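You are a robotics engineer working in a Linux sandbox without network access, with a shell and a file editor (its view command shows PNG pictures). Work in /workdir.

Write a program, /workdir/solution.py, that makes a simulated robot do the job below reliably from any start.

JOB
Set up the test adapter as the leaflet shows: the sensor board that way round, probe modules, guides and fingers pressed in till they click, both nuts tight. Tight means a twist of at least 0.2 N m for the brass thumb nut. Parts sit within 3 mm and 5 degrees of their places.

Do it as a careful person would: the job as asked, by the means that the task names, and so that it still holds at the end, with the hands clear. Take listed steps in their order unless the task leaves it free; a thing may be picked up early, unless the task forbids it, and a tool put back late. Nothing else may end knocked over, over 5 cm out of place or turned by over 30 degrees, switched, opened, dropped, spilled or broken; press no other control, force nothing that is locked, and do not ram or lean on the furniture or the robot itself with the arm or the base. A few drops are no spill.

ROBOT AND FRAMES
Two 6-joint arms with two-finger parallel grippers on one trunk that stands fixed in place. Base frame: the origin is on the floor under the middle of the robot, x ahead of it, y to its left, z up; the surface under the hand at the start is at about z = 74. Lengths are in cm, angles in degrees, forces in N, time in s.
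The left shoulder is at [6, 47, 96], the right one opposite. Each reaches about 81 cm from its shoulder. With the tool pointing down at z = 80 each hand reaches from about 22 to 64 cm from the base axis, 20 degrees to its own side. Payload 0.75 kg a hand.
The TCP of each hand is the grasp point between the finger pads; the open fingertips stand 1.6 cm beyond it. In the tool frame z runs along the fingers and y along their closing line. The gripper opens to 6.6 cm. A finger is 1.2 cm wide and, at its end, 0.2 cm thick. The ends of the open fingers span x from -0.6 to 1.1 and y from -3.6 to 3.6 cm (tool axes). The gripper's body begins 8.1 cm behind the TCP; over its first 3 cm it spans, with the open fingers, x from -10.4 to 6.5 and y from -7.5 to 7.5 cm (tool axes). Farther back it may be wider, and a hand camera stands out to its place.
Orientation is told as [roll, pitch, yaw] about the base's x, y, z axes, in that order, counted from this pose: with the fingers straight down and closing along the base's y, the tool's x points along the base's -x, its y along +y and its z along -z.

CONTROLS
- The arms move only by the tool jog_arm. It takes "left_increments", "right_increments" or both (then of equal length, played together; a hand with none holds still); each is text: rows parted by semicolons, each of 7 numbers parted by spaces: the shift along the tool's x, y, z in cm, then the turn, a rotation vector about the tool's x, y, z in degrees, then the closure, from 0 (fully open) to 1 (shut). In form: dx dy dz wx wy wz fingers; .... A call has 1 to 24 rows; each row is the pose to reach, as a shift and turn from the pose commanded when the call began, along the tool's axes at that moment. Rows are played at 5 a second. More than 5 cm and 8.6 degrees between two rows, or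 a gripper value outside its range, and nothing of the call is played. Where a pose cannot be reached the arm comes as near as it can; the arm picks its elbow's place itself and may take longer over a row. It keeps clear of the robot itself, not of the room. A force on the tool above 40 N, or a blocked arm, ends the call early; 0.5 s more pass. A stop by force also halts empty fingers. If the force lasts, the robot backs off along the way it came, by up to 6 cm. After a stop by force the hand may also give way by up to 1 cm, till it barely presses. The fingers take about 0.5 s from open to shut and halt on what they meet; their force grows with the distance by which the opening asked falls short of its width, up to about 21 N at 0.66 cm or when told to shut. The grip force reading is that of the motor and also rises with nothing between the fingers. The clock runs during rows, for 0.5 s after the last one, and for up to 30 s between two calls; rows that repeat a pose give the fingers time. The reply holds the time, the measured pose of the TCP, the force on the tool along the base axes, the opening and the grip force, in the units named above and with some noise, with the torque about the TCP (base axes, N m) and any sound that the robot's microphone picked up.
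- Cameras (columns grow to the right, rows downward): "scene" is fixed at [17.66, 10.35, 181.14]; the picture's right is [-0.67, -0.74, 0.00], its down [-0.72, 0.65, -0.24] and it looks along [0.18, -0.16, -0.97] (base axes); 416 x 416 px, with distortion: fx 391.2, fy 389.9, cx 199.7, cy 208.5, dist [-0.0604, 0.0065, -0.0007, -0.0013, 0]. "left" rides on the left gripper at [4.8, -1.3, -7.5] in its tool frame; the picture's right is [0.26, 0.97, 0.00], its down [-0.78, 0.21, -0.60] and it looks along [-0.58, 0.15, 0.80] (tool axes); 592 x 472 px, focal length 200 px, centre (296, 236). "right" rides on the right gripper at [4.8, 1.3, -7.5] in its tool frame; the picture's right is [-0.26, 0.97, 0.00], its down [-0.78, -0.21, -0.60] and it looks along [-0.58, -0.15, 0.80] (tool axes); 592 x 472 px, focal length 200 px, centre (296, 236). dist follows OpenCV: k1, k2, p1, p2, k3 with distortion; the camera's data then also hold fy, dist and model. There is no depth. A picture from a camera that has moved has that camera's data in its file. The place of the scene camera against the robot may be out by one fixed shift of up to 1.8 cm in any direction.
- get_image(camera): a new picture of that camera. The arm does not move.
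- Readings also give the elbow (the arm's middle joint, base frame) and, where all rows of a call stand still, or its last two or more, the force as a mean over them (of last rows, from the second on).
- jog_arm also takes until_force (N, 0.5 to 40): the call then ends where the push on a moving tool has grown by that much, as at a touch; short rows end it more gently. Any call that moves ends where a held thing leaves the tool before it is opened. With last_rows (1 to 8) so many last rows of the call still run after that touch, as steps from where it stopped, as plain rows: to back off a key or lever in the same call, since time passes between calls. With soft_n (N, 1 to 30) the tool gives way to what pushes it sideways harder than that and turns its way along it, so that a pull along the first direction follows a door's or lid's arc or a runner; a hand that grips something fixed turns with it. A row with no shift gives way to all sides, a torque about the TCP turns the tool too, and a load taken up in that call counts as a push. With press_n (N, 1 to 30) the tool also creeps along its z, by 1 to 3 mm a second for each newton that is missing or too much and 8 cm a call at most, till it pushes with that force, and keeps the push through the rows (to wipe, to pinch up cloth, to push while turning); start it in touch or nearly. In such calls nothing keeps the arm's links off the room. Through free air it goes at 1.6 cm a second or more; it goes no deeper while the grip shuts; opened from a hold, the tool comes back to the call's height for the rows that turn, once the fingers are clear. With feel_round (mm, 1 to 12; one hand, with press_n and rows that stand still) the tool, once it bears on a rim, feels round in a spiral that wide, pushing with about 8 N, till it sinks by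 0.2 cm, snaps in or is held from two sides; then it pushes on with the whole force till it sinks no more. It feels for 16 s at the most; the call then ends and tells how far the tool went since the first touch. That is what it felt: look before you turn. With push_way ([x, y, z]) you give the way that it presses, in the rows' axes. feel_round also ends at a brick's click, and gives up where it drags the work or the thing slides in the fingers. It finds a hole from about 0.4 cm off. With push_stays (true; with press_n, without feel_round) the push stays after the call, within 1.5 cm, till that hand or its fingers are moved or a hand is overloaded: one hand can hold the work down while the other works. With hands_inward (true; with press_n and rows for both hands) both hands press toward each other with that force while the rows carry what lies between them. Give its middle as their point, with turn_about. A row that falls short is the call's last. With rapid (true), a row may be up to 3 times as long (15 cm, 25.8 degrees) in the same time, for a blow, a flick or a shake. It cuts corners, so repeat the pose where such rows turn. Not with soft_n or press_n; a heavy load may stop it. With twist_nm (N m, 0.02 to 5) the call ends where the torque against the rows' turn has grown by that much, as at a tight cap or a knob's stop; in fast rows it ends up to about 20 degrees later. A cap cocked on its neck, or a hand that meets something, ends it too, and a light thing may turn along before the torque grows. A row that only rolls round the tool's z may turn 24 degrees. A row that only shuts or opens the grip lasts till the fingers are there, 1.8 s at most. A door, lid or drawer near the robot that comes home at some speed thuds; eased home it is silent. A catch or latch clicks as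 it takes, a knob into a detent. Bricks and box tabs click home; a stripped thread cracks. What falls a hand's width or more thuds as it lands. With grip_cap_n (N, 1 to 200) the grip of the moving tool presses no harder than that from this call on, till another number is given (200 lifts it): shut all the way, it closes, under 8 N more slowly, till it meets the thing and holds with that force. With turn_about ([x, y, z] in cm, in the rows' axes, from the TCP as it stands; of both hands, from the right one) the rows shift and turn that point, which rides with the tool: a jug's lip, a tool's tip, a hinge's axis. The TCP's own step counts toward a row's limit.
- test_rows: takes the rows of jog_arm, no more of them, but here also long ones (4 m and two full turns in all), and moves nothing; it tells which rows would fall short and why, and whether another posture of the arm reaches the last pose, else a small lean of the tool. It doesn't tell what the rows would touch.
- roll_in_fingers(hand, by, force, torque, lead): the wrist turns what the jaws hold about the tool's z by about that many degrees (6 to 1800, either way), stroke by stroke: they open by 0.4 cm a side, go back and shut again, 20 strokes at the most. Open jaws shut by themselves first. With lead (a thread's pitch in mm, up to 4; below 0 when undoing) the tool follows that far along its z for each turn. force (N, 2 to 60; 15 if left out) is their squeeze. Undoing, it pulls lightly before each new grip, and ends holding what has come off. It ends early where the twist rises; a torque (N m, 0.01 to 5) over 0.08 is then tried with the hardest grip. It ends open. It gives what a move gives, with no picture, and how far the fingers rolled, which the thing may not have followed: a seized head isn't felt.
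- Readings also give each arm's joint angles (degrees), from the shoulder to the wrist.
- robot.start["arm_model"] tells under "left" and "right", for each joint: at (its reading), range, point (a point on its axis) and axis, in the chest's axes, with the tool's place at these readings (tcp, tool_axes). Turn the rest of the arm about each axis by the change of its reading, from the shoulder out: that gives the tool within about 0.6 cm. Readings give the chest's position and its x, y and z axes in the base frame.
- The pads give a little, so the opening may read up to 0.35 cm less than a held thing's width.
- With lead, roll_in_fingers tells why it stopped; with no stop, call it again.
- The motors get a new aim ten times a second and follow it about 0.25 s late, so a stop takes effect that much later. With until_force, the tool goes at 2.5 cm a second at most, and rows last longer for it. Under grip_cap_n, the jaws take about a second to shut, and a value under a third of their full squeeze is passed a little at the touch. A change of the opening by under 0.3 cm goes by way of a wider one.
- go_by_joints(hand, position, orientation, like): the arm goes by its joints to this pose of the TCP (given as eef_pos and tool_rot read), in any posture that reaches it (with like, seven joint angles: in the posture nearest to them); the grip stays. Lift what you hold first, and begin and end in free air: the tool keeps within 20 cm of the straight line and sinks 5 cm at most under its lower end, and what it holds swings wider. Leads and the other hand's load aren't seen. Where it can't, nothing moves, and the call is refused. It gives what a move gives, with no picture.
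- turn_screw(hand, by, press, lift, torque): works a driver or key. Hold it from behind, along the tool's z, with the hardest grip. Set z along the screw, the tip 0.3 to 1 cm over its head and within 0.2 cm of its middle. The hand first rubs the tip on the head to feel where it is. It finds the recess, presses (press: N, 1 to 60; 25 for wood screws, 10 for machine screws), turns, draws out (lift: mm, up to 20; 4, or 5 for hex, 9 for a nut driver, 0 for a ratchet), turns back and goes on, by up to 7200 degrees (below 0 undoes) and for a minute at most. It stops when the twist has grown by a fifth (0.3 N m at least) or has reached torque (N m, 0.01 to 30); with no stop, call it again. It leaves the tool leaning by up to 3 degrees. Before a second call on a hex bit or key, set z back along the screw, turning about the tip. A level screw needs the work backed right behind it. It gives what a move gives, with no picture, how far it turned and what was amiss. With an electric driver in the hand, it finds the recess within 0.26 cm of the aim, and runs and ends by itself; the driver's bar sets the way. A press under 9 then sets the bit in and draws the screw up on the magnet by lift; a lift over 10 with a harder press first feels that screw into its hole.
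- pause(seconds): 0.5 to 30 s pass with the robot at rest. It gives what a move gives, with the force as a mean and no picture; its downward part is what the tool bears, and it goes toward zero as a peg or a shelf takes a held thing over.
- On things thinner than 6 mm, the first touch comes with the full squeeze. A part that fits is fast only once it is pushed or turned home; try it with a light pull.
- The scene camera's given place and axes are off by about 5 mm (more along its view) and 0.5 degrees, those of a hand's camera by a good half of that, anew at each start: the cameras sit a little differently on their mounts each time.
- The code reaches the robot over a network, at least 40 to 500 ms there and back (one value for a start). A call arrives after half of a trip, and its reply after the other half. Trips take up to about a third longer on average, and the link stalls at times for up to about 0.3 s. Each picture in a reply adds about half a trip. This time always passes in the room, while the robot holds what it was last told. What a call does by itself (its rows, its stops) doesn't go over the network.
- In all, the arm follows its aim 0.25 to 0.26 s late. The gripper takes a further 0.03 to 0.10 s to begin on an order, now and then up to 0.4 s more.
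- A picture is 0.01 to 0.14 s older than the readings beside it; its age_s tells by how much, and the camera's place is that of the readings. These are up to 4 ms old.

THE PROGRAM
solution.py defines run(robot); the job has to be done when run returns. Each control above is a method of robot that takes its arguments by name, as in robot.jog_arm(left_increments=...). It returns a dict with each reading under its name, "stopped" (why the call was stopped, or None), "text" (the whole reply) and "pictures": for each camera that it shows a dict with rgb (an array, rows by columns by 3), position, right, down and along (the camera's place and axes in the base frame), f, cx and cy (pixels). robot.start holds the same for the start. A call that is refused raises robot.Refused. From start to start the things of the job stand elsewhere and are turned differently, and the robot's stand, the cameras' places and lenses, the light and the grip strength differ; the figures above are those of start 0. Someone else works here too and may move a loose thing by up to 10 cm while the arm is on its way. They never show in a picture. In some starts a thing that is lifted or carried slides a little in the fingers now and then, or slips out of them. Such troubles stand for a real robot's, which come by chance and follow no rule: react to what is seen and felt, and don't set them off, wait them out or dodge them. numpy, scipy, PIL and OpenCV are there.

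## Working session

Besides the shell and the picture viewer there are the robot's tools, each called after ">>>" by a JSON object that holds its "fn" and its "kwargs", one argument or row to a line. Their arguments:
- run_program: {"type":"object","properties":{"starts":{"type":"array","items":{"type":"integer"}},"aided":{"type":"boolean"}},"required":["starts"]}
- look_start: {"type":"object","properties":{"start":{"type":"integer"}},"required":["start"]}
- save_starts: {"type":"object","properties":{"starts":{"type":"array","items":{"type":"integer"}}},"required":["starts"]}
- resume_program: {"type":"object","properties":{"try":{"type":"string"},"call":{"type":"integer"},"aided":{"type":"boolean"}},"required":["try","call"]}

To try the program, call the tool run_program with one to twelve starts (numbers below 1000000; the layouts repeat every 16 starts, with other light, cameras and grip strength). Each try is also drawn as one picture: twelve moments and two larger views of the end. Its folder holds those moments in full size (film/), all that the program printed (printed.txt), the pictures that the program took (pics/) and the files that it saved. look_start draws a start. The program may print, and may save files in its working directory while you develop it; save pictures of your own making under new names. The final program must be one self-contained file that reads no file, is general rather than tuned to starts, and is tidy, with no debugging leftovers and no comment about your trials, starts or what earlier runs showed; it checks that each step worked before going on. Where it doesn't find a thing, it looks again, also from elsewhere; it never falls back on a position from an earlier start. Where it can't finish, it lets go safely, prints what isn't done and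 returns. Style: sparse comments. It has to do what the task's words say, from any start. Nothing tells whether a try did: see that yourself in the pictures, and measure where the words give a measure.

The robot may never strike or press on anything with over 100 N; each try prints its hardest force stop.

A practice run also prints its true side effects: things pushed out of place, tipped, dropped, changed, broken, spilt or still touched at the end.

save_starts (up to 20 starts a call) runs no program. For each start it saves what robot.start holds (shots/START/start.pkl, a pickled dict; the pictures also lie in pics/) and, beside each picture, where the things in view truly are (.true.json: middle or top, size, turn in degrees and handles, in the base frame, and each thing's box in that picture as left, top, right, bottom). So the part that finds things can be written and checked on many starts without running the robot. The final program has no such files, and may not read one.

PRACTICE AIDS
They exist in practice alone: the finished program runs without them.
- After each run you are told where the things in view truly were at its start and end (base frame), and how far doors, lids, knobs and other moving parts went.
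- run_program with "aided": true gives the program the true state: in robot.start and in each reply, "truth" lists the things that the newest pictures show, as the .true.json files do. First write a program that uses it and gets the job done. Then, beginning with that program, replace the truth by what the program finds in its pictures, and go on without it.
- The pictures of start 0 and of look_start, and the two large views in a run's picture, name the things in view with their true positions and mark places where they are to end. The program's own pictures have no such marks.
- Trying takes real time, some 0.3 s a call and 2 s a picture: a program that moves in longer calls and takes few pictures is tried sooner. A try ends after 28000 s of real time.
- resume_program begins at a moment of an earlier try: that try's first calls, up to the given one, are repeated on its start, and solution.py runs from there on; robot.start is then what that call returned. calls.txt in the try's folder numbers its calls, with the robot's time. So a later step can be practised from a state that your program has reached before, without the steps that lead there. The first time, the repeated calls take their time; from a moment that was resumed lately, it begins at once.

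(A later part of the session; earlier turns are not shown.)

```bash
cd /workdir; ls; wc -l src/*.py; cat exp.py; cat src/f_bench.py
```

```text
aims.py
build.py
calib.py
collect.py
crops.py
dev.py
e1.py
e10.py
e11.py
e12.py
e13.py
e14.py
e15.py
e16.py
e17.py
e18.py
e19.py
e2.py
e20.py
e21.py
e22.py
e23.py
e24.py
e25.py
e26.py
e27.py
e28.py
e3.py
e4.py
e5.py
e6.py
e7.py
e8.py
e9.py
ed.py
exp.py
exp_mod1.py
expbase.py
fric.pkl
harness.py
kdata.pkl
kin.py
ld.py
lint.py
mod.sh
mont.py
o.sh
ortho.py
pics
pics.py
probe_lib.py
refit.py
replay.py
rig0.pkl
runs
scenes.pkl
sec.sh
seen.py
shots
sm.sh
solution.py
solution_046.py
solution_dev.py
spotlib.py
spots.py
src
src_035
src_038
src_039
src_041
src_043
src_050
src_052
src_054
src_058
src_059
src_060
src_061
src_old
start0
t1.py
t10.py
t11.py
t12.py
t13.py
t14.py
t15.py
t16.py
t17.py
t18.py
t19.py
t2.py
t20.py
t21.py
t22.py
t23.py
t24.py
t25.py
t26.py
t27.py
t28.py
t29.py
t3.py
t30.py
t31.py
t32.py
t33.py
t34.py
t35.py
t36.py
t37.py
t38.py
t39.py
t4.py
t40.py
t41.py
t42.py
t43.py
t44.py
t45.py
t46.py
t47.py
t48.py
t49.py
t5.py
t50.py
t51.py
t52.py
t53.py
t54.py
t55.py
t56.py
t57.py
t58.py
t59.py
t6.py
t60.py
t61.py
t62.py
t63.py
t64.py
t65.py
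t66.py
t67.py
t68.py
t69.py
t7.py
t70.py
t71.py
t72.py
t73.py
t74.py
t8.py
t9.py
v
   146 src/a_geom.py
   308 src/b_vision.py
   128 src/b_wcolour.py
   353 src/c_arm.py
    90 src/d_parts.py
   290 src/e_plan.py
   418 src/f_bench.py
   276 src/g_hands.py
   413 src/h_job.py
  2422 total
ATTEMPTS=7
def run(robot):
    sig=int(abs(robot.start['left_eef_pos'][0]*1000+robot.start['right_eef_pos'][1]*77))
    if sig%4==0:
        say('FLIP test',sig%8)
        survey=Bench.survey; real=turned_round
        def patched(self):
            survey(self); b=self.every(BOARD)[0]; b.pose=b.pose@HALF_TURN
        Bench.survey=patched
        if sig%8==0:
            globals()['turned_round']=lambda *a: False
            slip=Job.slip_on
            def slip_on(self,seat):
                slip(self,seat)
                if seat.kind is BOARD: globals()['turned_round']=real
            Job.slip_on=slip_on
    else: dropping_plates(sig)
    drive(robot,upto=15,skip=(0,1,2,3,4,5))


# ---------------------------------------------------------- finding the parts

WORK_AREA = ((53.0, -5.0), (28.0, 52.0))
ASIDE = frame((24, -56, 100), leaning(-25, 5))
BASE_VIEWS = (((-6.5, -10, 16), 30, 15), ((-4.5, -4, 14), 0, 35), ((-1.5, -12, 12), 80, 30))
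SWEEP = ((48, -11), (48, 6), (50, -30), (66, -36), (50, 26), (34, -22), (34, -2), (34, 20), (64, 22), (45, -48))
TOPS = {TRAY: 1.2, STAND: 4.2, BASE: 0.0, CARRIER: PLATE, BOARD: 0.16, BAR: BRIDGE}
ALONE = [('mat', rim((0, 0), np.full(2, 4.0), 1.0), 4.0)]
TIPPED = np.array([0.6, 0.6, 1.0, 7.0, 12.0, 4.0])
HOLES = {TRAY: POCKETS, STAND: STANDS}
BLENDS = {'black': (TRAY, STAND), 'grey': (BASE, CARRIER)}
GROUND = dict.fromkeys((CARRIER, BOARD, BAR), TABLE + 1.2)


def colour_match(view, thing, pose):
    """How well the picture shows a thing's own colour at that pose."""
    colour, points, _ = thing.rest.spots[0]
    points = apply(pose @ inv(thing.rest.pose), points)
    points = points[view.sees(view.project(points))]
    return tint(view, colour, points[None])[0] if len(points) else 0.0


def turned_round(view, kind, pose):
    """Whether this is the sensor board, with its blue connector at the other end than that pose has it."""
    own, other = tint(view, 'blue', np.array([apply(T, CONNECTOR) for T in (pose, pose @ HALF_TURN)]))
    return kind is BOARD and other > own + 0.35


def as_laid_out(kind, area):
    """The kind, rests and levels of a search for a thing that nobody has dropped."""
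    return kind, kind.rests[:1], [(GROUND.get(kind, TABLE), area, None)]


class Bench:
    """Keeps track of the things on the table, looks for them, and leads the hands clear of them."""

    def __init__(self, robot):
        self.robot, self.things, self.heard, self.misses, self.shunned = robot, [], [], [], []
        self.arms = [Arm(robot, side, self.heard) for side in ('left', 'right')]
        self.hold = self.active = self.rig = self.scene = None

    def every(self, kind):
        return [thing for thing in self.things if thing.kind is kind]

    def placed(self, *skip):
        skip += (self.hold.thing,) if self.hold else ()
        return [(thing.kind.shape, thing.pose) for thing in self.things
                if thing not in skip and not thing.astray and not (thing.holder and thing.holder.astray)]

    def in_view(self, *skip):
        return self.placed(*skip) + ([(self.hold.thing.kind.shape, self.hold.place)] if self.hold else [])

    def go(self, arm, T):
        """Travels to T at the lowest height that keeps the hand and its load clear."""
        if self.active not in (None, arm):
            self.go(self.active, sided(self.active.side, ASIDE))
        self.active = arm
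        if arm.lost:
            arm.regain()
        room, hold = Room(self.placed()), self.hold
        parts = [TIP_CORNERS] + ([apply(hold.pose, skin(hold.thing.kind.shape)[::5])] if hold else [])
        hang = max(pose[2, 3] - apply(pose, np.vstack(parts))[:, 2].min() for pose in (arm.pose, T))

        def leeway(q):
            pose = forward(arm.side, q + arm.errors[:6])
            fingers, body = room.clearance(arm.side, pose, arm.width)
            return min(fingers, body - 0.3, room.distance(hold.thing.kind.shape, pose @ hold.pose) if hold else 1.0)

        wanted = min(1.0, leeway(arm.q) - 0.1, leeway(arm.joints(T)) - 0.1)
        close = norm(gap(arm.pose, T)[:2]) < 3 and norm(gap(arm.pose, T)[3:]) < 20
        best = -np.inf, None
        for floor in (0.0, 81.0, 83.5, 86.0, 89.0, 94.0)[not close:]:
            path = arm.way(T, floor + hang)
            least = min(leeway((a + b) / 2) for a, b in zip(path, path[1:]))
            least = min([least] + [leeway(q) for q in path])
            best = (least, path) if least > best[0] + 0.1 else best
            if least >= wanted:
                break
        dbg('go', arm.side, T[:3, 3], 'floor', floor, 'least %.2f wanted %.2f' % (best[0], wanted), len(path))
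        if best[0] < min(wanted, 0.0) - 0.2:
            raise Halt('the %s hand has no free way' % arm.side)
        arm.follow(best[1])

    def widen(self, arm, width):
        """Sets the empty fingers to that width, higher up if something is in their way."""
        room = Room(self.placed())
        clear = [room.clearance(arm.side, arm.pose, w)[0] for w in np.linspace(arm.width, width, 8)]
        if min(clear) < min(0.25, clear[0] - 0.05):
            dbg('  widen higher', min(clear), clear[0])
            self.go(arm, shifted(arm.pose, max(88 - arm.pose[2, 3], 2) * UP))
        arm.fingers(width, 1)

    def overview(self):
        """A scene picture; where a dark arm may hide the table, the picture from the start shines through."""
        picture = self.robot.get_image(camera='scene')['pictures']['scene']
        view, before = View(picture), View(self.robot.start['pictures']['scene'])
        hidden = sum(arm.silhouette(view) for arm in self.arms)[..., None] > 0
        self.scene = View(dict(picture, rgb=np.maximum(view.rgb, before.rgb * hidden)))
        return self.scene

    def vantage(self, place, height=21.0):
        """Takes a hand camera over that place on the table; returns the arm, or None if it is out of reach."""
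        for arm in sorted(self.arms, key=lambda a: norm(a.shoulder[:2] - place) - 8 * (a is self.active)):
            way = unit(np.r_[place - arm.shoulder[:2], 0])
            for tilt in (5, 12, 19, 26, 33):
                R = leaning(np.degrees(np.arctan2(way[1], way[0])), tilt)
                eye = np.r_[place, TABLE + height] - way * height * np.tan(np.radians(tilt + 17))
                T = frame(eye - R @ arm.nominal[:3, 3], R)
                if strain(arm, T) < 2.5 and min(Room(self.placed()).clearance(arm.side, T, OPEN)) > 1.5:
                    self.widen(arm, OPEN)
                    self.go(arm, T)
                    return arm
        return None

    def outlooks(self, places):
        for place in places:
            arm = self.vantage(np.array(place, float))
            if arm:
                yield arm, arm.look(), (place, (14, 14))

    def supports(self, kind, area):
        """The levels on which a thing may lie in that area: height, part of the area, and what carries it."""
        levels = [(z, area, None) for z in {TABLE, GROUND.get(kind, TABLE)}]
        overhang = 4.0 * (kind in TOPS)
        for thing in self.things:
            if thing.kind in TOPS and not thing.astray and kind not in (TRAY, STAND):
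                outline = apply(thing.pose, skin(thing.kind.shape))[:, :2]
                low = np.maximum(outline.min(0) - overhang, np.subtract(*area))
                high = np.minimum(outline.max(0) + overhang, np.add(*area))
                if (high > low).all():
                    levels.append((thing.pose[2, 3] + TOPS[thing.kind], ((low + high) / 2, (high - low) / 2),
                                   None if overhang else thing))
        return levels

    def room_for(self, view, kind, pose, support):
        """Whether a thing could lie like that: on its support, in sight, and clear of the known things."""
        others = self.placed(*(self.every(LEAFLET) if kind in TOPS else ()))
        middle = apply(pose, skin(kind.shape).mean(0, keepdims=True))
        if support and (np.abs(apply(inv(support.pose), middle[0])) - skin(support.kind.shape).max(0))[:2].max() > 0.3:
            return False
        return Room(others).distance(kind.shape, pose) > -0.35 and not any(
            norm(apply(T, skin(shape).mean(0)) - middle) < 1.25 or distance_to(shape, apply(inv(T), middle))[0] < 0.3
            or shape.hides(apply(inv(T), view.pose[:3, 3]), apply(inv(T), middle), 0)[0] for shape, T in others)

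    def proposals(self, view, kind, rests, levels, faint=False):
        """Where the colours fit a thing of that kind, best first: score, rest, pose and support."""
        found = []
        for rest in rests:
            yaws = np.arange(0, max(rest.span, 1), 6 if np.ptp(skin(kind.shape)) > 10 else 15)
            for z, part, support in levels:
                found += [(score, rest, level @ rest.pose, support)
                          for score, level in hunt(view, rest.spots, part, z, yaws, 5, faint)
                          if score > 0.55 - 0.1 * faint and self.room_for(view, kind, level @ rest.pose, support)]
        return sorted(found, key=lambda option: -option[0])

    def postures(self, view, kind, proposals):
        """For each coloured blob among the proposals, the ways to lie that match its outline."""
        eye, middle, blobs, found = view.pose[:3, 3], kind.paint[0][1].mean(0), [], []
        for score, seen, pose, support in proposals:
            ray, floor, tried = apply(pose, middle) - eye, (pose @ inv(seen.pose))[2, 3], []
            if len(blobs) > 4 or any(on is support and norm(np.cross(unit(other), ray)) < 1.5 for other, on in blobs):
                continue
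            blobs.append((ray, support))
            for rest in kind.rests:
                for yaw in range(0, max(rest.span, 1), 15):
                    T = frame(floor * UP, rz(yaw)) @ rest.pose
                    at = apply(T, middle)
                    match, T = cover(view, kind.paint, shifted(T, eye + ray * (at[2] - eye[2]) / ray[2] - at), 0.9)
                    tried.append((score + 0.6 * (match - 0.55), rest, T, support))
            tried.sort(key=lambda option: -option[0])
            firsts = [next(option for option in tried if option[1] is rest) for rest in kind.rests]
            found += [option for k, option in enumerate(tried) if (k < 3 or any(option is first for first in firsts))
                      and self.room_for(view, kind, option[2], support)]
        return sorted(found, key=lambda option: -option[0])

    def tracings(self, view, kind, levels):
        """Proposals by edges alone, for a small thing on supports of its own colour."""
        found = []
        for z, part, support in levels:
            places = corners(*(np.arange(c - h, c + h, 0.2) for c, h in zip(*part)), (z,))
            places = places[distance_to(support.kind.shape, apply(inv(support.pose), places)) < 0.2]
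            for rest in kind.rests:
                traced = trace(view, kind.shape, rest.pose, places, range(0, max(rest.span, 1), 12))
                found += [(score + 0.12 * (support.kind in HOLES), rest, T, support)
                          for score, T in traced if score > 0.55]
        found.sort(key=lambda option: -option[0])
        return list(islice((option for option in found[:300] if self.room_for(view, kind, *option[2:])), 6))

    def candidates(self, view, kind, levels):
        """Proposals for a small thing that has fallen: on the table, on other things, or back into a holder."""
        plain, alike, sunk = [], [], {}
        for z, part, support in levels:
            blends = support and support.kind in BLENDS.get(kind.paint[0][0], ())
            (alike if blends else plain).append((z, part, support))
        found = self.postures(view, kind, self.proposals(view, kind, kind.rests, plain))[:10]
        found += self.tracings(view, kind, alike)
        for score, _, pose, support in reversed(found):
            for hole in HOLES.get(support and support.kind, ()):
                if norm(apply(support.pose, hole)[:2] - apply(pose, skin(kind.shape).mean(0))[:2]) < 1.3:
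                    sunk[tuple(hole)] = score, kind.rests[0], support.pose @ frame(hole), support
        return found + list(sunk.values())

    def fit(self, arm, view, shape, pose, rest, own, others):
        """Fits a shape that lies near that pose; own is the doubt about it in its level frame."""
        cov = self.rig.doubt(arm, pose) + np.linalg.inv(carried(spread(own), rest.pose))
        fit = locate(view, shape, pose, np.linalg.inv(cov), others)
        if np.ptp(skin(shape)[:, 1]) > 20 and fit.share < 0.8:  # a long plate also matches when slid along its length
            other = locate(view, shape, fit.pose, spread(0.1, 2.5, 0.04, 0.12, 0.12, 0.5), others)
            return other if other.share > fit.share + 0.05 else fit
        return fit

    def spot(self, arm, view, kind, rests, levels):
        """The thing of that kind that colours and edges bear out best in a hand camera's view: merit, rest and pose."""
        best, plate = (0.0, None, None), kind in TOPS and len(levels) > 1
        found = self.candidates(view, kind, levels) if len(rests) > 1 else \
            self.proposals(view, kind, rests, levels, plate)[:7]
        for score, rest, pose, _ in found:
            turn = 0.01 if not rest.span else 3 if kind in TOPS else 9
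            fit = self.fit(arm, view, kind.shape, pose, rest, (0.35, 0.35, 0.05, 0.5, 0.5, turn), self.placed())
            if plate:  # a fallen plate may lie tipped, and its sheen may hide its colour
                tipped = fit
                for scale in (1.0, 0.6):
                    tipped = self.fit(arm, view, kind.shape, tipped.pose, rest, scale * TIPPED, self.placed())
                fit = tipped if tipped.share > fit.share + 0.07 else fit
                score += 0.35 * (fit.share > 0.7 and fit.count > 60)
            merit = score + fit.share - 0.15 * sum(r is rest and norm(gap(T, pose)[:2]) < 1.2 for r, T in self.misses)
            dbg('  cand', kind.name, kind.rests.index(rest), pose[:3, 3], 'yaw %.0f score %.2f share %.2f n %d' % (yaw_of(pose @ inv(rest.pose)), score, fit.share, fit.count))
            if fit.share > 0.35 and fit.count > 5 and merit > best[0]:
                best = merit, rest, fit.pose @ HALF_TURN if turned_round(view, kind, fit.pose) else fit.pose
        dbg('  spot %.2f' % best[0], best[1] and (kind.rests.index(best[1]), apply(best[2], skin(kind.shape).mean(0))), snap('spot', view, [(kind.shape, best[2])] if best[1] else []), truth(self.robot, kind))
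        return best

    def seek(self, arm, view, kind, rests, levels):
        """Looks for a thing in that view, and closer if in doubt; returns a margin (over 0 if sure), rest and pose."""
        (merit, rest, pose), least = self.spot(arm, view, kind, rests, levels), 1.6
        if 1.15 < merit and (merit < least or len(rests) > 1):
            arm = self.vantage(pose[:2, 3], 24.0 if kind in TOPS else 17.0)
            if arm:
                area, least = (pose[:2, 3], (2.5, 2.5)), 1.48
                merit, rest, pose = self.spot(arm, arm.look(), kind, rests, [(z, area, on) for z, _, on in levels])
        return merit - least, rest, pose

    def shift(self, thing, pose):
        """Moves a thing in the record, with what it holds."""
        for other in self.things:
            if other.holder is thing:
                other.pose = pose @ inv(thing.pose) @ other.pose
        thing.pose = pose

    def holder_of(self, kind, pose):
        """The holder in which a part at that pose sticks, if any."""
        for holder in self.things:
            points = apply(inv(holder.pose) @ pose, skin(kind.shape))
            if holder.kind in HOLES and distance_to(holder.kind.shape, points).min() < -0.45:
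                return holder
        return None

    def find(self, thing):
        """Looks for a thing that has gone astray: near its last place first, then all over the table."""
        kind, last = thing.kind, thing.pose[:2, 3]
        shift = 3.0 * rz(137 * thing.searches)[:2, 0] * bool(thing.searches)
        around = [last + step for step in ((0, 0), (-9, 0), (0, -10), (0, 10), (7, 0))]
        distinct = kind not in TOPS and kind.rests[0].spots[0][0] in HUES
        best, sure = (-0.3 * distinct, None, None), 0.0 if distinct or kind in TOPS else 0.24
        for places in (around, sorted(SWEEP, key=lambda place: norm(place - last))):
            for arm, view, area in self.outlooks(places + shift):
                found = self.seek(arm, view, kind, kind.rests, self.supports(kind, area))
                best = found if found[0] > best[0] else best
                if best[0] > sure:
                    break
            margin, rest, pose = best
            if rest and (distinct or margin > sure or places is not around):
                thing.holder = None if kind in TOPS else self.holder_of(kind, pose)
                thing.rest, thing.astray, thing.fumbles = rest, False, thing.fumbles + 2 * (margin <= 0)
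                return self.shift(thing, min((pose @ turn for turn in kind.turns[:1 if kind.round else 2]),
                                             key=lambda T: norm(between(thing.pose, T)[3:])))
        thing.searches += 1
        raise Missing('the %s is nowhere to be seen' % kind.name)

    def sight(self, arm, thing):
        """Measures a thing, with its holder, from close by; marks it as astray if it isn't there."""
        view, main = arm.look(), thing.holder or thing
        shape, kids = Shape().add(main.kind.shape), [other for other in self.things if other.holder is main]
        for kid in kids:
            shape.add(kid.kind.shape, apply(inv(main.pose), kid.pose[:3, 3]))
        tip, turn = (0.12 if main.rest is main.kind.rests[0] else 2.0), (2.0 if main.kind in TOPS else 6.0)
        own = 0.6, 0.6, 0.04, tip, tip, turn if main.rest.span else 0.01
        own = 0.6 * TIPPED if main.kind in TOPS and lean_of(main.pose) > 1.5 else own
        fit = self.fit(arm, view, shape, main.pose, main.rest, own, self.placed(main, *kids))
        match = colour_match(view, thing, fit.pose @ inv(main.pose) @ thing.pose)
        dbg('sight', thing.kind.name, 'share %.2f n %d tint %.2f' % (fit.share, fit.count, match), between(main.pose, fit.pose), snap('sight', view, [(shape, fit.pose)]))
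        if fit.share < (0.42 if main.kind in TOPS else 0.5) or (match < 0.2 and fit.share < 0.7 and not kids) \
                or turned_round(view, main.kind, fit.pose):
            main.astray = True
            self.misses.append((main.rest, main.pose))
            raise Halt('the %s is not where it was' % main.kind.name)
        self.shift(main, fit.pose)
        if match < 0.2 and thing.holder:
            thing.astray, thing.holder = True, None
            raise Halt('the %s is not in its holder' % thing.kind.name)

    def calibrate(self, base):
        self.rig = Rig(self.arms, base)
        for arm in self.arms:
            known, good = self.rig.learn_mount(arm, self.robot.start['pictures'][arm.side]), 0
            for place, heading, tilt in BASE_VIEWS * 2:
                T = sided(arm.side, frame(place, leaning(heading, tilt)))
                self.go(arm, shifted(T, self.rig.base()[:3, 3]))
                picture = self.robot.get_image(camera=arm.side)['pictures'][arm.side]
                known = known or self.rig.learn_mount(arm, picture)
                good += self.rig.learn_base(arm, arm.view_of(picture), BASE.shape) is not None
                dbg('calib', arm.side, known, good, arm.errors, self.rig.state[24:])
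                if good == len(BASE_VIEWS):
                    break
            if good < 2:
                raise Halt('the %s camera cannot make out the base plate' % arm.side)
        self.scene.pose = shifted(self.scene.pose, (self.rig.base() - base)[:3, 3] * [1, 1, 0])

    def add(self, kind, pose):
        thing = Thing(kind, pose @ kind.turns[1] if len(kind.turns) == 2 and abs(yaw_of(pose)) >= 90 else pose)
        self.things.append(thing)
        dbg('found', kind.name, pose[:3, 3], '%.1f' % yaw_of(thing.pose))
        return thing

    def fill(self, view, holder, places, kinds, height):
        """Shares the kinds out among a holder's places by the colours seen there."""
        spots = apply(holder.pose, places[:, None] + patch((0, 0), (1.0, 1.0), height))
        match = np.array([tint(view, kind.rests[0].spots[0][0], spots) for kind in kinds])
        for k, i in zip(*linear_sum_assignment(-match)):
            self.things.append(Thing(kinds[k], holder.pose @ frame(places[i]), holder))
        dbg('fill', [(kinds[k].name[:3], i, '%.2f' % match[k, i]) for k, i in zip(*linear_sum_assignment(-match))])

    def survey(self):
        """Finds the base plate, calibrates the arms on it, and finds every part."""
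        for arm in self.arms:
            self.go(arm, sided(arm.side, ASIDE))
        for _ in range(3):
            found = self.proposals(self.overview(), *as_laid_out(BASE, WORK_AREA))
            if found and found[0][0] > 0.9:
                break
        if not found:
            raise Halt('the base plate is nowhere to be seen')
        base = self.add(BASE, found[0][2])
        self.calibrate(base.pose)
        base.pose = self.rig.base()
        self.find_leaflet(base.pose)
        self.gather([TRAY, STAND, CARRIER, BOARD, BAR])
        self.gather(2 * [NUT, SHORT_SLEEVE, TALL_SLEEVE])
        dbg(snap('scene', self.scene, self.placed()))

    def glimpse(self, missing):
        """Takes from a steep scene picture what it shows beyond doubt; returns places to look for the rest."""
        hints = []
        for kind in dict.fromkeys(missing):
            if kind in (SHORT_SLEEVE, TALL_SLEEVE):
                found = hunt(self.scene, kind.rests[0].spots + ALONE, WORK_AREA, TABLE, [0], 2)
                hints += [pose[:2, 3] for _, pose in found]
                continue
            found = self.proposals(self.scene, *as_laid_out(kind, WORK_AREA))
            dbg('scene', kind.name, ['%.2f' % f[0] for f in found])
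            for score, _, pose, _ in found[:missing.count(kind)]:
                if score > 0.8 and self.scene.pose[2, 2] < -0.9 and self.room_for(self.scene, kind, pose, None):
                    self.stock(self.scene, self.add(kind, pose))
                    missing.remove(kind)
                else:
                    hints.append(pose[:2, 3])
        dbg('hints', hints)
        return hints

    def gather(self, missing):
        """Finds a thing of each of these kinds, upright and in its first place."""
        places = self.glimpse(missing) + list(SWEEP) + list(np.add(SWEEP, (4, 7)))
        unknown = (place for place in places
                   if missing and min(norm(thing.pose[:2, 3] - place) for thing in self.things) > 1.5)
        for arm, view, area in self.outlooks(unknown):
            kinds = list(dict.fromkeys(missing))
            while kinds:
                merits = {kind: self.spot(arm, view, *as_laid_out(kind, area))[0] for kind in kinds}
                best = max(merits, key=merits.get)
                margin, _, pose = self.seek(arm, view, *as_laid_out(best, area))
                if margin > 0:
                    self.stock(view, self.add(best, pose))
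                    missing.remove(best)
                kinds = [kind for kind in kinds
                         if merits[kind] > 1.15 and kind in missing and (margin > 0 or kind is not best)]
        if missing:
            raise Halt('not found: ' + ', '.join(kind.name for kind in missing))

    def find_leaflet(self, base):
        """Notes the card that leans back behind the base plate."""
        behind, lean = (base[:2, 3] + (14, 0), (8, 25)), frame(turn=ry(32))
        for score, level in hunt(self.scene, LEAFLET.rests[0].spots, behind, TABLE, np.arange(-30, 31, 4)):
            fit = locate(self.scene, LEAFLET.shape, level @ frame((1, 0, 0)) @ lean,
                         carried(spread(0.6, 1.5, 0.05, 0.1, 2, 2), lean))
            dbg('leaflet %.2f %.2f' % (score, fit.share))
            if score > 0.7 or fit.share > 0.5:
                self.add(LEAFLET, fit.pose if fit.share > 0.5 else level @ lean)

    def find_rack(self, view):
        """Notes the black rails under the three plates, so that they aren't taken for a part later."""
        middle = np.mean([self.every(kind)[0].pose for kind in (CARRIER, BAR)], 0)
        level = frame(np.r_[middle[:2, 3], TABLE], rz(yaw_of(middle)))
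        places = apply(level, corners((0,), np.arange(-1.8, 1.9, 0.15), (0,)))
        scores = likeness(view, RACK.rests[0].spots, places, level[:3, :3])
        dbg('rack %.2f' % scores.max(), scores.argmax() * 0.15 - 1.8)
        if scores.max() > 0.55:
            self.add(RACK, frame(places[scores.argmax()], level[:3, :3]))

    def stock(self, view, thing):
        """Notes what comes with a thing that was found in this view."""
        if thing.kind in (CARRIER, BAR) and self.every(CARRIER) and self.every(BAR):
            self.find_rack(view)
        if thing.kind is TRAY:
            self.fill(view, thing, POCKETS, 2 * [RED, BLUE, YELLOW, GUIDE], 0.9)
        if thing.kind is STAND:
            self.fill(view, thing, STANDS, [WHITE_PIN, WHITE_PIN, ORANGE_PIN], 1.2)
```

```bash
cd /workdir; cat src/h_job.py
```

```text
# -------------------------------------------------------------------- the job

PROBES = ((0, 0), (0, 0), (-0.12, 0), (0.12, 0), (0, 0.12), (0, -0.12), (-0.24, 0), (0.24, 0), (0, 0.24), (0, -0.24))
NUDGES = ((4, 0), (7, 0), (6, 4), (6, -4), (8, 0))
SHOVES = ((4, 0), (7, 0), (10, 0), (10, -5), (13, 0), (13, 5), (13, -4), (16, 0), (16, 7), (16, -5), (20, 0), (20, -6))
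NAIL = np.array([1.0, 0.0, 1.68])
PITCH, TIGHT = 0.125, 0.26
ATTEMPTS = 12


class Job(Hands):
    """Carries out the leaflet's steps."""

    def __init__(self, robot):
        super().__init__(robot)
        self.mark = self.unheard = 0

    def clicked(self):
        """Whether the part in work has clicked and not come loose again."""
        return self.heard[self.mark:][-1:] == ['snap']

    def line_up(self, arm, view, seat):
        """The base plate's pose in this view, told by the part that has the seat's hole."""
        base = self.every(BASE)[0]
        T = self.rig.learn_base(arm, view, BASE.shape, self.in_view(base))
        T = self.rig.base() if T is None else T
        for thing in self.things:
            thing.pose = self.rig.base() @ inv(base.pose) @ thing.pose if thing.done else thing.pose
        base.pose = self.rig.base()
        dbg('  base', between(base.pose, T))
        if seat.host:
            host = self.every(seat.host)[0]
            own = inv(base.pose) @ host.pose
            fit = refine(view, host.kind.shape, T @ own, T @ own, spread(0.1, 0.1, 0.04, 0.15, 0.15, 0.3),
                         self.in_view(host), (4, 3, 2, 2))
            dbg('  host %.2f' % fit.share, between(T @ own, fit.pose))
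            T = fit.pose @ inv(own) if fit.share > 0.4 else T
        return T

    def take_aim(self, seat):
        """Measures the held part and its seat in one picture; returns the part's goal."""
        view = self.hold.arm.look()
        goal = self.line_up(self.hold.arm, view, seat) @ self.hold.goal
        self.inspect(view)
        return goal

    def offset(self, goal, point):
        return apply(self.hold.place, point) - apply(goal, point)

    def across(self, probe):
        """A level shift that is told outward from the shoulder and to the left of that."""
        out = self.hold.arm.outward(self.hold.arm.pose)
        return probe[0] * out + probe[1] * np.cross(UP, out)

    def enter(self, seat, foot, tipped=np.eye(4)):
        """Pecks with the part's foot till it sinks into its hole; returns the goal and the sideways aim."""
        hold, arm = self.hold, self.hold.arm
        self.go(arm, hold.tool(shifted(self.rig.base() @ hold.goal @ tipped, (seat.entry + 2) * UP)))
        goal = self.take_aim(seat)
        for k, probe in enumerate(PROBES):
            aside = self.across(probe) + seat.beyond * unit(arm.pose[:3, 2] * [1, 1, 0])
            T = hold.tool(shifted(goal @ tipped, aside + seat.entry * UP))
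            awkward = strain(arm, T) > 4 + strain(arm, goal @ hold.grip.pose)
            if awkward or hold.turned > (8 if hold.grip.cornered else 30):
                raise Halt('the %s has turned too far in the fingers' % seat.kind.name)
            arm.slide(arm.hover(T, apply(hold.pose, foot), 0.6, 0.06) + seat.reach)
            dbg('land', probe, self.offset(goal, foot) - seat.entry * UP, arm.reply[arm.side + '_ft_force'][2], between(goal @ tipped, hold.place)[3:])
            q, on_aim = arm.q, norm((self.offset(goal, foot) - aside)[:2]) < 0.45
            for down, outward in NUDGES:
                if on_aim and self.offset(goal, foot)[2] > seat.entry - seat.depth:
                    arm.push(q, down, outward, apply(hold.place, foot))
                    on_aim = self.offset(goal, foot)[2] < seat.entry + 0.07 + 0.03 * k
                    dbg('   push', down, outward, self.offset(goal, foot) - seat.entry * UP, arm.reply[arm.side + '_ft_force'][2])
            felt, enough = seat.entry - self.offset(goal, foot)[2], seat.depth / (1 if seat.entry > 1 else 2)
            goal = self.take_aim(seat)
            seen, lean = self.offset(goal, foot), lean_of(inv(goal @ tipped) @ hold.place)
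            dbg('   seen', seen - seat.entry * UP, 'lean %.1f' % lean)
            sunk = min(felt, (seat.entry - seen[2]) / 0.7) > enough
            if self.clicked() or sunk and norm(seen[:2]) < 0.45 and lean < 7:
                return goal, seen * [1, 1, 0] / 2
        raise Halt('the %s does not go into its hole' % seat.kind.name)

    def leading(self, T):
        """The tool's pose for the held part at T; where that strains the arm, the part is left to pivot."""
        hold = self.hold
        exact, planned = hold.tool(T), T @ hold.grip.pose
        pad, turn = frame(apply(exact, PAD)), gap(exact, planned)[3:]
        poses = [pad @ frame(turn=rot(share * turn)) @ inv(pad) @ exact for share in np.linspace(0, 1, 6)]
        return next((pose for pose in poses if strain(hold.arm, pose) < 4 + strain(hold.arm, planned)), poses[-1])

    def lower(self, seat, goal, aside, height):
        """Leads the held part down its studs or hole; where it catches, it is lifted a little and led down anew."""
        hold, arm = self.hold, self.hold.arm

        def above():
            return hold.place[2, 3] - goal[2, 3]

        for probe in PROBES[1:6]:
            if any(probe):
                arm.move(shifted(arm.pose, 0.7 * UP), 0.6)
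            for h in np.linspace(above(), height, int(max(above() - height, 0) / 1.6) + 2)[1:]:
                arm.move(self.leading(shifted(goal, aside + self.across(probe) + h * UP)), 0.6)
                dbg('  lower %.2f' % h, gap(goal, hold.place), arm.reply[arm.side + '_ft_force'])
                if above() - h + 0.05 * arm.reply[arm.side + '_ft_force'][2] > 0.85:
                    break
            if above() < height + 0.7 or self.clicked():
                return
        if above() > seat.entry - 0.6 or seat.way != 'span':
            raise Halt('the %s jams' % seat.kind.name)

    def bear(self, arm, shoves, travel, keep=3.5):
        """Pushes down, and to and fro, ever harder till it clicks or has sunk that far; then eases off to keep."""
        q, floor = arm.q, arm.pose[2, 3] - travel
        point = apply(arm.pose, PAD)
        for down, outward in shoves:
            if self.clicked() or arm.pose[2, 3] < floor:
                break
            arm.push(q, down, outward, point)
            dbg('   bear', down, outward, apply(arm.pose, PAD) - point, arm.reply[arm.side + '_ft_force'])
        arm.push(arm.q, keep, 0, point)

    def click(self, seat):
        """Pushes the part home; one that is down but silent is held askew, and rights itself in a loosened grip."""
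        hold, arm = self.hold, self.hold.arm
        goal, aside = self.enter(seat, -seat.kind.foot * UP)
        if seat.entry > 1.5:
            self.lower(seat, goal, aside, 0.3)
        for loosen in (False, True):
            if loosen:
                dbg('  loosen', gap(goal, hold.place))
                arm.fingers(arm.width + 0.6)
                arm.fingers(0, 4)
            self.bear(arm, SHOVES[:len(SHOVES) if loosen else -2], hold.place[2, 3] - goal[2, 3] + 0.6, seat.keep)
            if self.clicked():
                return
            if hold.place[2, 3] - goal[2, 3] > (0.3 if seat.entry < 1 else 1.0):
                raise Halt('the %s does not go home' % seat.kind.name)

    def slip_on(self, seat):
        self.lower(seat, *self.enter(seat, np.zeros(3)), seat.release)

    def span(self, seat):
        """Puts a plate on both studs: the hole near the hand first, then the far one."""
        hold, arm = self.hold, self.hold.arm
        side = 1 if apply(hold.grip.pose, PAD - (0, 0, 2))[1] > 0 else -1
        hinge = frame((0, side * STUD, 0))

        def tipped(lift, swing=0.0):
            return hinge @ frame(turn=rz(swing) @ rx(-side * lift)) @ inv(hinge)

        goal, aside = self.enter(seat, hinge[:3, 3], tipped(3))
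        bias = 0.0
        for swing in (0, 0, 0.6, -0.6, 1.2, -1.2, 1.8, -1.8):
            arm.move(hold.tool(shifted(goal @ tipped(2.5, swing - bias), aside + (seat.entry - 0.7) * UP)), 0.5)
            arm.move(hold.tool(shifted(goal @ tipped(-0.3, swing - bias), aside + (seat.entry - 0.8) * UP)), 0.5)
            bias += 0.6 * (between(goal, hold.place)[5] - swing)
            goal = self.take_aim(seat)
            dbg('level', swing, '%.2f' % bias, self.offset(goal, hinge[:3, 3]) - seat.entry * UP, self.offset(goal, -hinge[:3, 3]) - seat.entry * UP)
            if self.offset(goal, -hinge[:3, 3])[2] < seat.entry - 0.4:
                return self.lower(seat, goal, aside, seat.release)
        raise Halt('the %s does not go over the far stud' % seat.kind.name)

    def examine(self, seat):
        """Looks at a part that was let go over its seat; returns its pose in the seat's frame."""
        thing, arm = seat.thing, self.active
        if arm is None or norm(gap(arm.pose, thing.pose)[:2]) > 16:
            arm = self.vantage(thing.pose[:2, 3], 22.0)
        if arm is None:
            raise Halt('no camera gets a view of the %s' % thing.kind.name)
        view, least, thing.astray = arm.look(), 0.72 if thing.astray else 0.52, True
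        goal = self.line_up(arm, view, seat) @ seat.pose
        goal = min((goal @ turn for turn in thing.kind.turns), key=lambda T: norm(between(T, thing.pose)[3:]))
        tip, turn = (1.5, 0.7) if thing.kind in TOPS else (3.0, 0.01 if thing.kind.round else 3.0)
        top = min(seat.entry + 0.3, gap(goal, thing.pose)[2] + (2.5 if thing.kind in TOPS else 0.9))
        tries = [(goal, 0.2)] + [(shifted(goal, h * UP), 0.35) for h in np.arange(0.5, top, 0.7)]
        if seat.entry < 1:
            tries += [(goal @ frame((0, 0, -0.2), rot(lean)) @ frame(0.7 * UP), 0.2)
                      for lean in ((11, 0, 0), (-11, 0, 0), (22, 0, 0), (-22, 0, 0), (0, 12, 0), (0, -12, 0))]
        fits = [locate(view, thing.kind.shape, T, spread(0.1, 0.1, up, tip, tip, turn), self.placed())
                for T, up in tries]
        fit = max(fits, key=lambda f: min(1.0, f.count / 8) * f.share + 0.07 * (f is fits[0])
                  + 0.2 * colour_match(view, thing, f.pose))
        dbg('examine', ['%.2f' % f.share for f in fits], '%d' % fit.count, 'tint %.2f' % colour_match(view, thing, fit.pose), between(goal, fit.pose), self.heard[self.mark:], snap('examine', view, [(thing.kind.shape, fit.pose)]))
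        if fit.share + 0.4 * min(colour_match(view, thing, fit.pose), 0.5) < least \
                or turned_round(view, thing.kind, fit.pose):
            seat.filled = False
            raise Halt('the %s is not on its seat' % thing.kind.name)
        thing.pose, thing.astray = fit.pose, False
        return inv(goal) @ fit.pose

    def press(self, seat, spot):
        """Presses on a spot of a part with the shut fingers."""
        thing = seat.thing
        room, point, options = Room(self.placed(thing)), apply(thing.pose, spot), []
        for arm in self.arms:
            for heading in range(-180, 180, 15):
                for tilt in range(15, 48, 4):
                    R = leaning(heading, tilt)
                    T = frame(point - R @ NAIL, R)
                    options.append((max(strain(arm, T), strain(arm, shifted(T, 2 * UP))) + (tilt / 35) ** 4
                                    + (arm is not self.active), arm, T))
        options = [(cost + tightness(*np.subtract(room.clearance(arm.side, shifted(T, -0.4 * UP), 0.0), 0.15)), arm, T)
                   for cost, arm, T in sorted(options, key=lambda option: option[0])[:40]]
        cost, arm, T = min(options, key=lambda option: option[0])
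        dbg('press', arm.side, '%.2f' % cost, '%.0f %.0f' % (yaw_of(T @ frame(turn=DOWN)), 180 - lean_of(T)))
        if cost == np.inf:
            raise Halt('no finger gets to the %s' % thing.kind.name)
        self.widen(arm, 0.0)
        self.go(arm, shifted(T, 2.2 * UP))
        self.examine(seat)
        T = shifted(T, apply(thing.pose, spot) - point)
        if norm(apply(thing.pose, spot) - point) < 0.6:
            arm.slide(arm.hover(T, NAIL, 0.7, 0.12) + 0.1)
            dbg('  touch', gap(T, arm.pose), arm.reply[arm.side + '_ft_force'])
            self.bear(arm, SHOVES if seat.host is BAR else SHOVES[:3], 1.6)
        arm.move(shifted(arm.pose, 2 * UP - 1.5 * arm.pose[:3, 2]), 1.0)
        self.widen(arm, 3.0)

    def finish(self, seat):
        """Checks a part that was let go, and presses it down where it has not clicked or hangs on a stud."""
        kind = seat.kind
        top = np.array([0.65 * kind.round * (seat.way != 'click'), 0, skin(kind.shape)[:, 2].max()])
        spots = [np.array([0, y, TOPS[kind]]) for y in (-7.7, 7.7)] if seat.way == 'span' else [top]
        for attempt in range(4):
            off = self.examine(seat)
            if kind is NUT:
                return self.tighten(seat)
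            high = max(spots, key=lambda spot: apply(off, spot)[2])
            level = apply(off, high)[2] - high[2] < 0.25 and lean_of(off) < 4.5 + 3 * (kind not in TOPS)
            if self.clicked() if seat.way == 'click' else level and norm(off[:2, 3]) < 0.5:
                return
            if attempt == 3 or norm(off[:2, 3]) > 0.5 or seat.way == 'click' and not (seat.host and lean_of(off) < 12):
                break
            seat.filled = False
            self.press(seat, high)
            seat.filled = True
        seat.filled = False
        raise Halt('the %s does not sit right' % kind.name)

    def wrench(self, nut, low):
        """The arm and grip that turn a nut best, and the headings from and to which they can."""
        room = Room(self.placed(nut))
        for limit, least in ((1.0, 45), (3.5, 20)):
            options = []
            for arm in self.arms:
                ahead = np.degrees(np.arctan2(*arm.outward(frame(low))[1::-1]))
                for grip in NUT.rests[0].grips[:7]:
                    good = [h for h in ahead + np.arange(-55, 56, 5)
                            if all(strain(arm, frame(low + up * UP, rz(h)) @ grip.pose) < limit for up in (-0.2, 1.2))
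                            and min(room.clearance(arm.side, frame(low, rz(h)) @ grip.pose, 3.6)) > 0.2]
                    if good and least <= round(np.ptp(good)) < 5 * len(good):
                        options.append((np.ptp(good) - 2.5 * grip.tilt, arm, grip, good[-1], good[0]))
            if options:
                return max(options, key=lambda option: option[0])[1:]
        raise Halt('no hand can turn the nut')

    def tighten(self, seat):
        """Turns the nut down stroke by stroke, till the wrist has felt it tight on the bar in two of them."""
        nut, low = seat.thing, apply(self.rig.base(), seat.pose[:3, 3])
        arm, grip, first, last = self.wrench(nut, low)
        place, heights, twists = nut.pose[:3, 3].copy(), [], []
        dbg('tighten', arm.side, grip.tilt, first, last)

        def tool(heading, up=0.0):
            return frame(place + up * UP, rz(heading)) @ grip.pose

        def arc(start, end, sink):
            path = [arm.q]
            for heading in np.linspace(start, end, int(abs(end - start) / 7.2) + 2)[1:]:
                path.append(arm.joints(tool(heading, -sink), path[-1]))
            return path[1:]

        self.widen(arm, 3.7)
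        self.go(arm, tool(first, 2.5))
        for stroke in range(int(4500 / (first - last))):
            stalled = len(heights) > 6 and heights[-6] - place[2] < 0.08
            near = place[2] - low[2] < (0.5 if stalled else 0.27)
            if stroke % 3 == 0 or near:
                view = arm.look()
                low = apply(self.line_up(arm, view, seat), seat.pose[:3, 3])
                fit = locate(view, NUT.shape, frame(np.r_[low[:2], place[2]]), spread(0.06, 0.06, 0.15, 0.7, 0.7, 0.01))
                if fit.share > 0.45 and abs(fit.pose[2, 3] - place[2]) < 0.3:
                    place, nut.pose = np.r_[(low[:2] + fit.pose[:2, 3]) / 2, max(fit.pose[2, 3], low[2])], fit.pose
                dbg('stroke', stroke, 'h %.2f %.2f share %.2f' % (place[2] - low[2], fit.pose[2, 3] - low[2], fit.share), stroke % 9 or snap('nut', view, [(NUT.shape, fit.pose)]))
            if stroke == 0:
                arm.slide(arm.hover(tool(first), PAD, 1.5, 0.15))
            heights.append(place[2])
            if len(heights) > 15 and heights[-15] - place[2] < 0.05:
                break
            steps, hard = np.linspace(first, last, int((first - last) / 14) + 2 if near else 2), 0
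            for start, end in zip(steps, steps[1:]):
                arm.follow(arc(start, end, 0.12), 0.0 if start == first else None)
                if arm.width < 1.8:
                    raise Halt('the fingers miss the nut')
                twists.append(arm.reply[arm.side + '_moment'] @ arm.pose[:3, 2] / arm.pose[2, 2])
                hard += near and twists[-1] - min(np.median(twists), 0) > TIGHT
                dbg(near and say('    tw %.2f %d' % (twists[-1], hard), arm.width, arm.reply[arm.side + '_ft_force']))
                if hard > 1:
                    break
            seat.strokes.append(hard)
            if sum(seat.strokes[-3:]) > 2:
                arm.follow([arm.q], 3.7)
                return arm.move(shifted(arm.pose, 2 * UP - 2 * arm.pose[:3, 2]), 1.5)
            place[2] -= PITCH * (first - last) / 360 * (not near)
            arm.follow(arc(end, first, 0.0), 3.7)
        if nut.pose[2, 3] < low[2] - 0.15:  # it sinks so low only when it is upside down
            nut.rest, nut.pose, seat.filled = NUT.rests[-1], frame(low) @ NUT.rests[-1].pose, False
        raise Halt('the nut does not get tight')

    def fetch(self, seat):
        """Picks the seat's part up, by way of the table where it needs another hand or grip."""
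        if seat.thing is None:
            spare = [thing for thing in self.every(seat.kind) if not thing.done]
            seat.thing = max(spare, key=lambda thing: thing.pose[1, 3] * np.sign(seat.pose[1, 3] + 0.1))
        thing = seat.thing
        for _ in range(6):
            if self.hold is None:
                for lost in (thing.holder, thing):
                    if lost and lost.astray:
                        self.find(lost)
                home = self.rig.base() @ seat.pose
                fitted = norm(gap(home, thing.pose)[:2]) < 1
                self.pick(self.plan(thing, seat), max(3.5, thing.kind.foot * bool(thing.holder) + 1.6,
                                                      fitted * (seat.entry + 1.5 + gap(thing.pose, home)[2])))
            if self.hold.rest is None:
                return
            if self.hold.goal is None:
                self.set_aside()
            else:
                self.put_down()
        raise Halt('the %s cannot be brought to its seat' % thing.kind.name)

    def settle(self, seat):
        """Notes that a part is in its place."""
        seat.thing.done = True
        if seat.kind is not NUT:
            seat.thing.pose = min((self.rig.base() @ seat.pose @ turn for turn in seat.kind.turns),
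                                  key=lambda T: norm(between(T, seat.thing.pose)[3:]))

    def install(self, seat):
        """Fits a part, anew after each mishap; one that was lost close to its seat may have fallen into place."""
        self.mark, lost = len(self.heard), False
        for attempt in range(ATTEMPTS):
            dbg('=====', seat.kind.name, seat.pose[:3, 3], 'attempt', attempt, 'call', self.robot.n)
            try:
                if attempt:
                    self.recover()
                    if lost and self.hold is None:
                        seat.filled = norm(gap(self.rig.base() @ seat.pose, seat.thing.pose)[:2]) < 4
                    lost = False
                    if self.hold and self.hold.rest is None and self.hold.tries > (not seat.kind.rests[0].steady):
                        self.set_aside()
                if not seat.filled:
                    self.fetch(seat)
                    self.mark, self.hold.tries = len(self.heard), self.hold.tries + 1
                    getattr(self, seat.way)(seat)
                    seat.filled = True
                    self.let_go(self.hold.place)
                self.finish(seat)
                return self.settle(seat)
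            except (Halt, self.robot.Refused, np.linalg.LinAlgError) as why:
                print('%s: %s' % (seat.kind.name, why))
                dbg('HALT', why)
                lost = lost or self.hold is not None or isinstance(why, Missing)
        raise Halt('the %s could not be fitted' % seat.kind.name)

    def secure(self, seats):
        """Presses guides or fingers home again if too few clicks hold; one that has come out is fitted anew."""
        fast = [seat for seat in seats if seat.way == 'click' and seat.thing and seat.thing.done]
        uppermost = BAR if self.every(BAR)[0].done else CARRIER

        def lacking():
            return len(fast) - self.heard.count('snap') + self.heard.count('pop') - self.unheard

        for seat in 2 * [seat for seat in reversed(fast) if seat.host is uppermost]:
            if lacking() > 0:
                dbg('===== secure guide', seat.pose[:3, 3], 'attempt 0 call', self.robot.n)
                try:
                    self.mark = len(self.heard)
                    self.press(seat, skin(seat.kind.shape)[:, 2].max() * UP)
                    self.settle(seat)
                except (Halt, self.robot.Refused) as why:
                    print(why)
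                    dbg('HALT', why)
                    self.recover()
                if not seat.filled:
                    seat.thing.done = False
                    self.install(seat)
        self.unheard += lacking()

    def withdraw(self):
        """Puts down what is held and takes the hands away."""
        for action in (self.recover, lambda: self.hold and self.set_aside(),
                       lambda: self.active and self.go(self.active, sided(self.active.side, ASIDE))):
            try:
                action()
            except (Halt, self.robot.Refused) as why:
                print(why)


def run(robot):
    job, seats = Job(robot), sum(leaflet_steps(), [])
    try:
        job.survey()
        for seat in seats:
            job.install(seat)
            job.secure(seats)
    except Exception as why:
        print('Stopped: %s. Not done: %s.' % (why, ', '.join(
            seat.kind.name for seat in seats if not (seat.thing and seat.thing.done))))
    job.withdraw()
```

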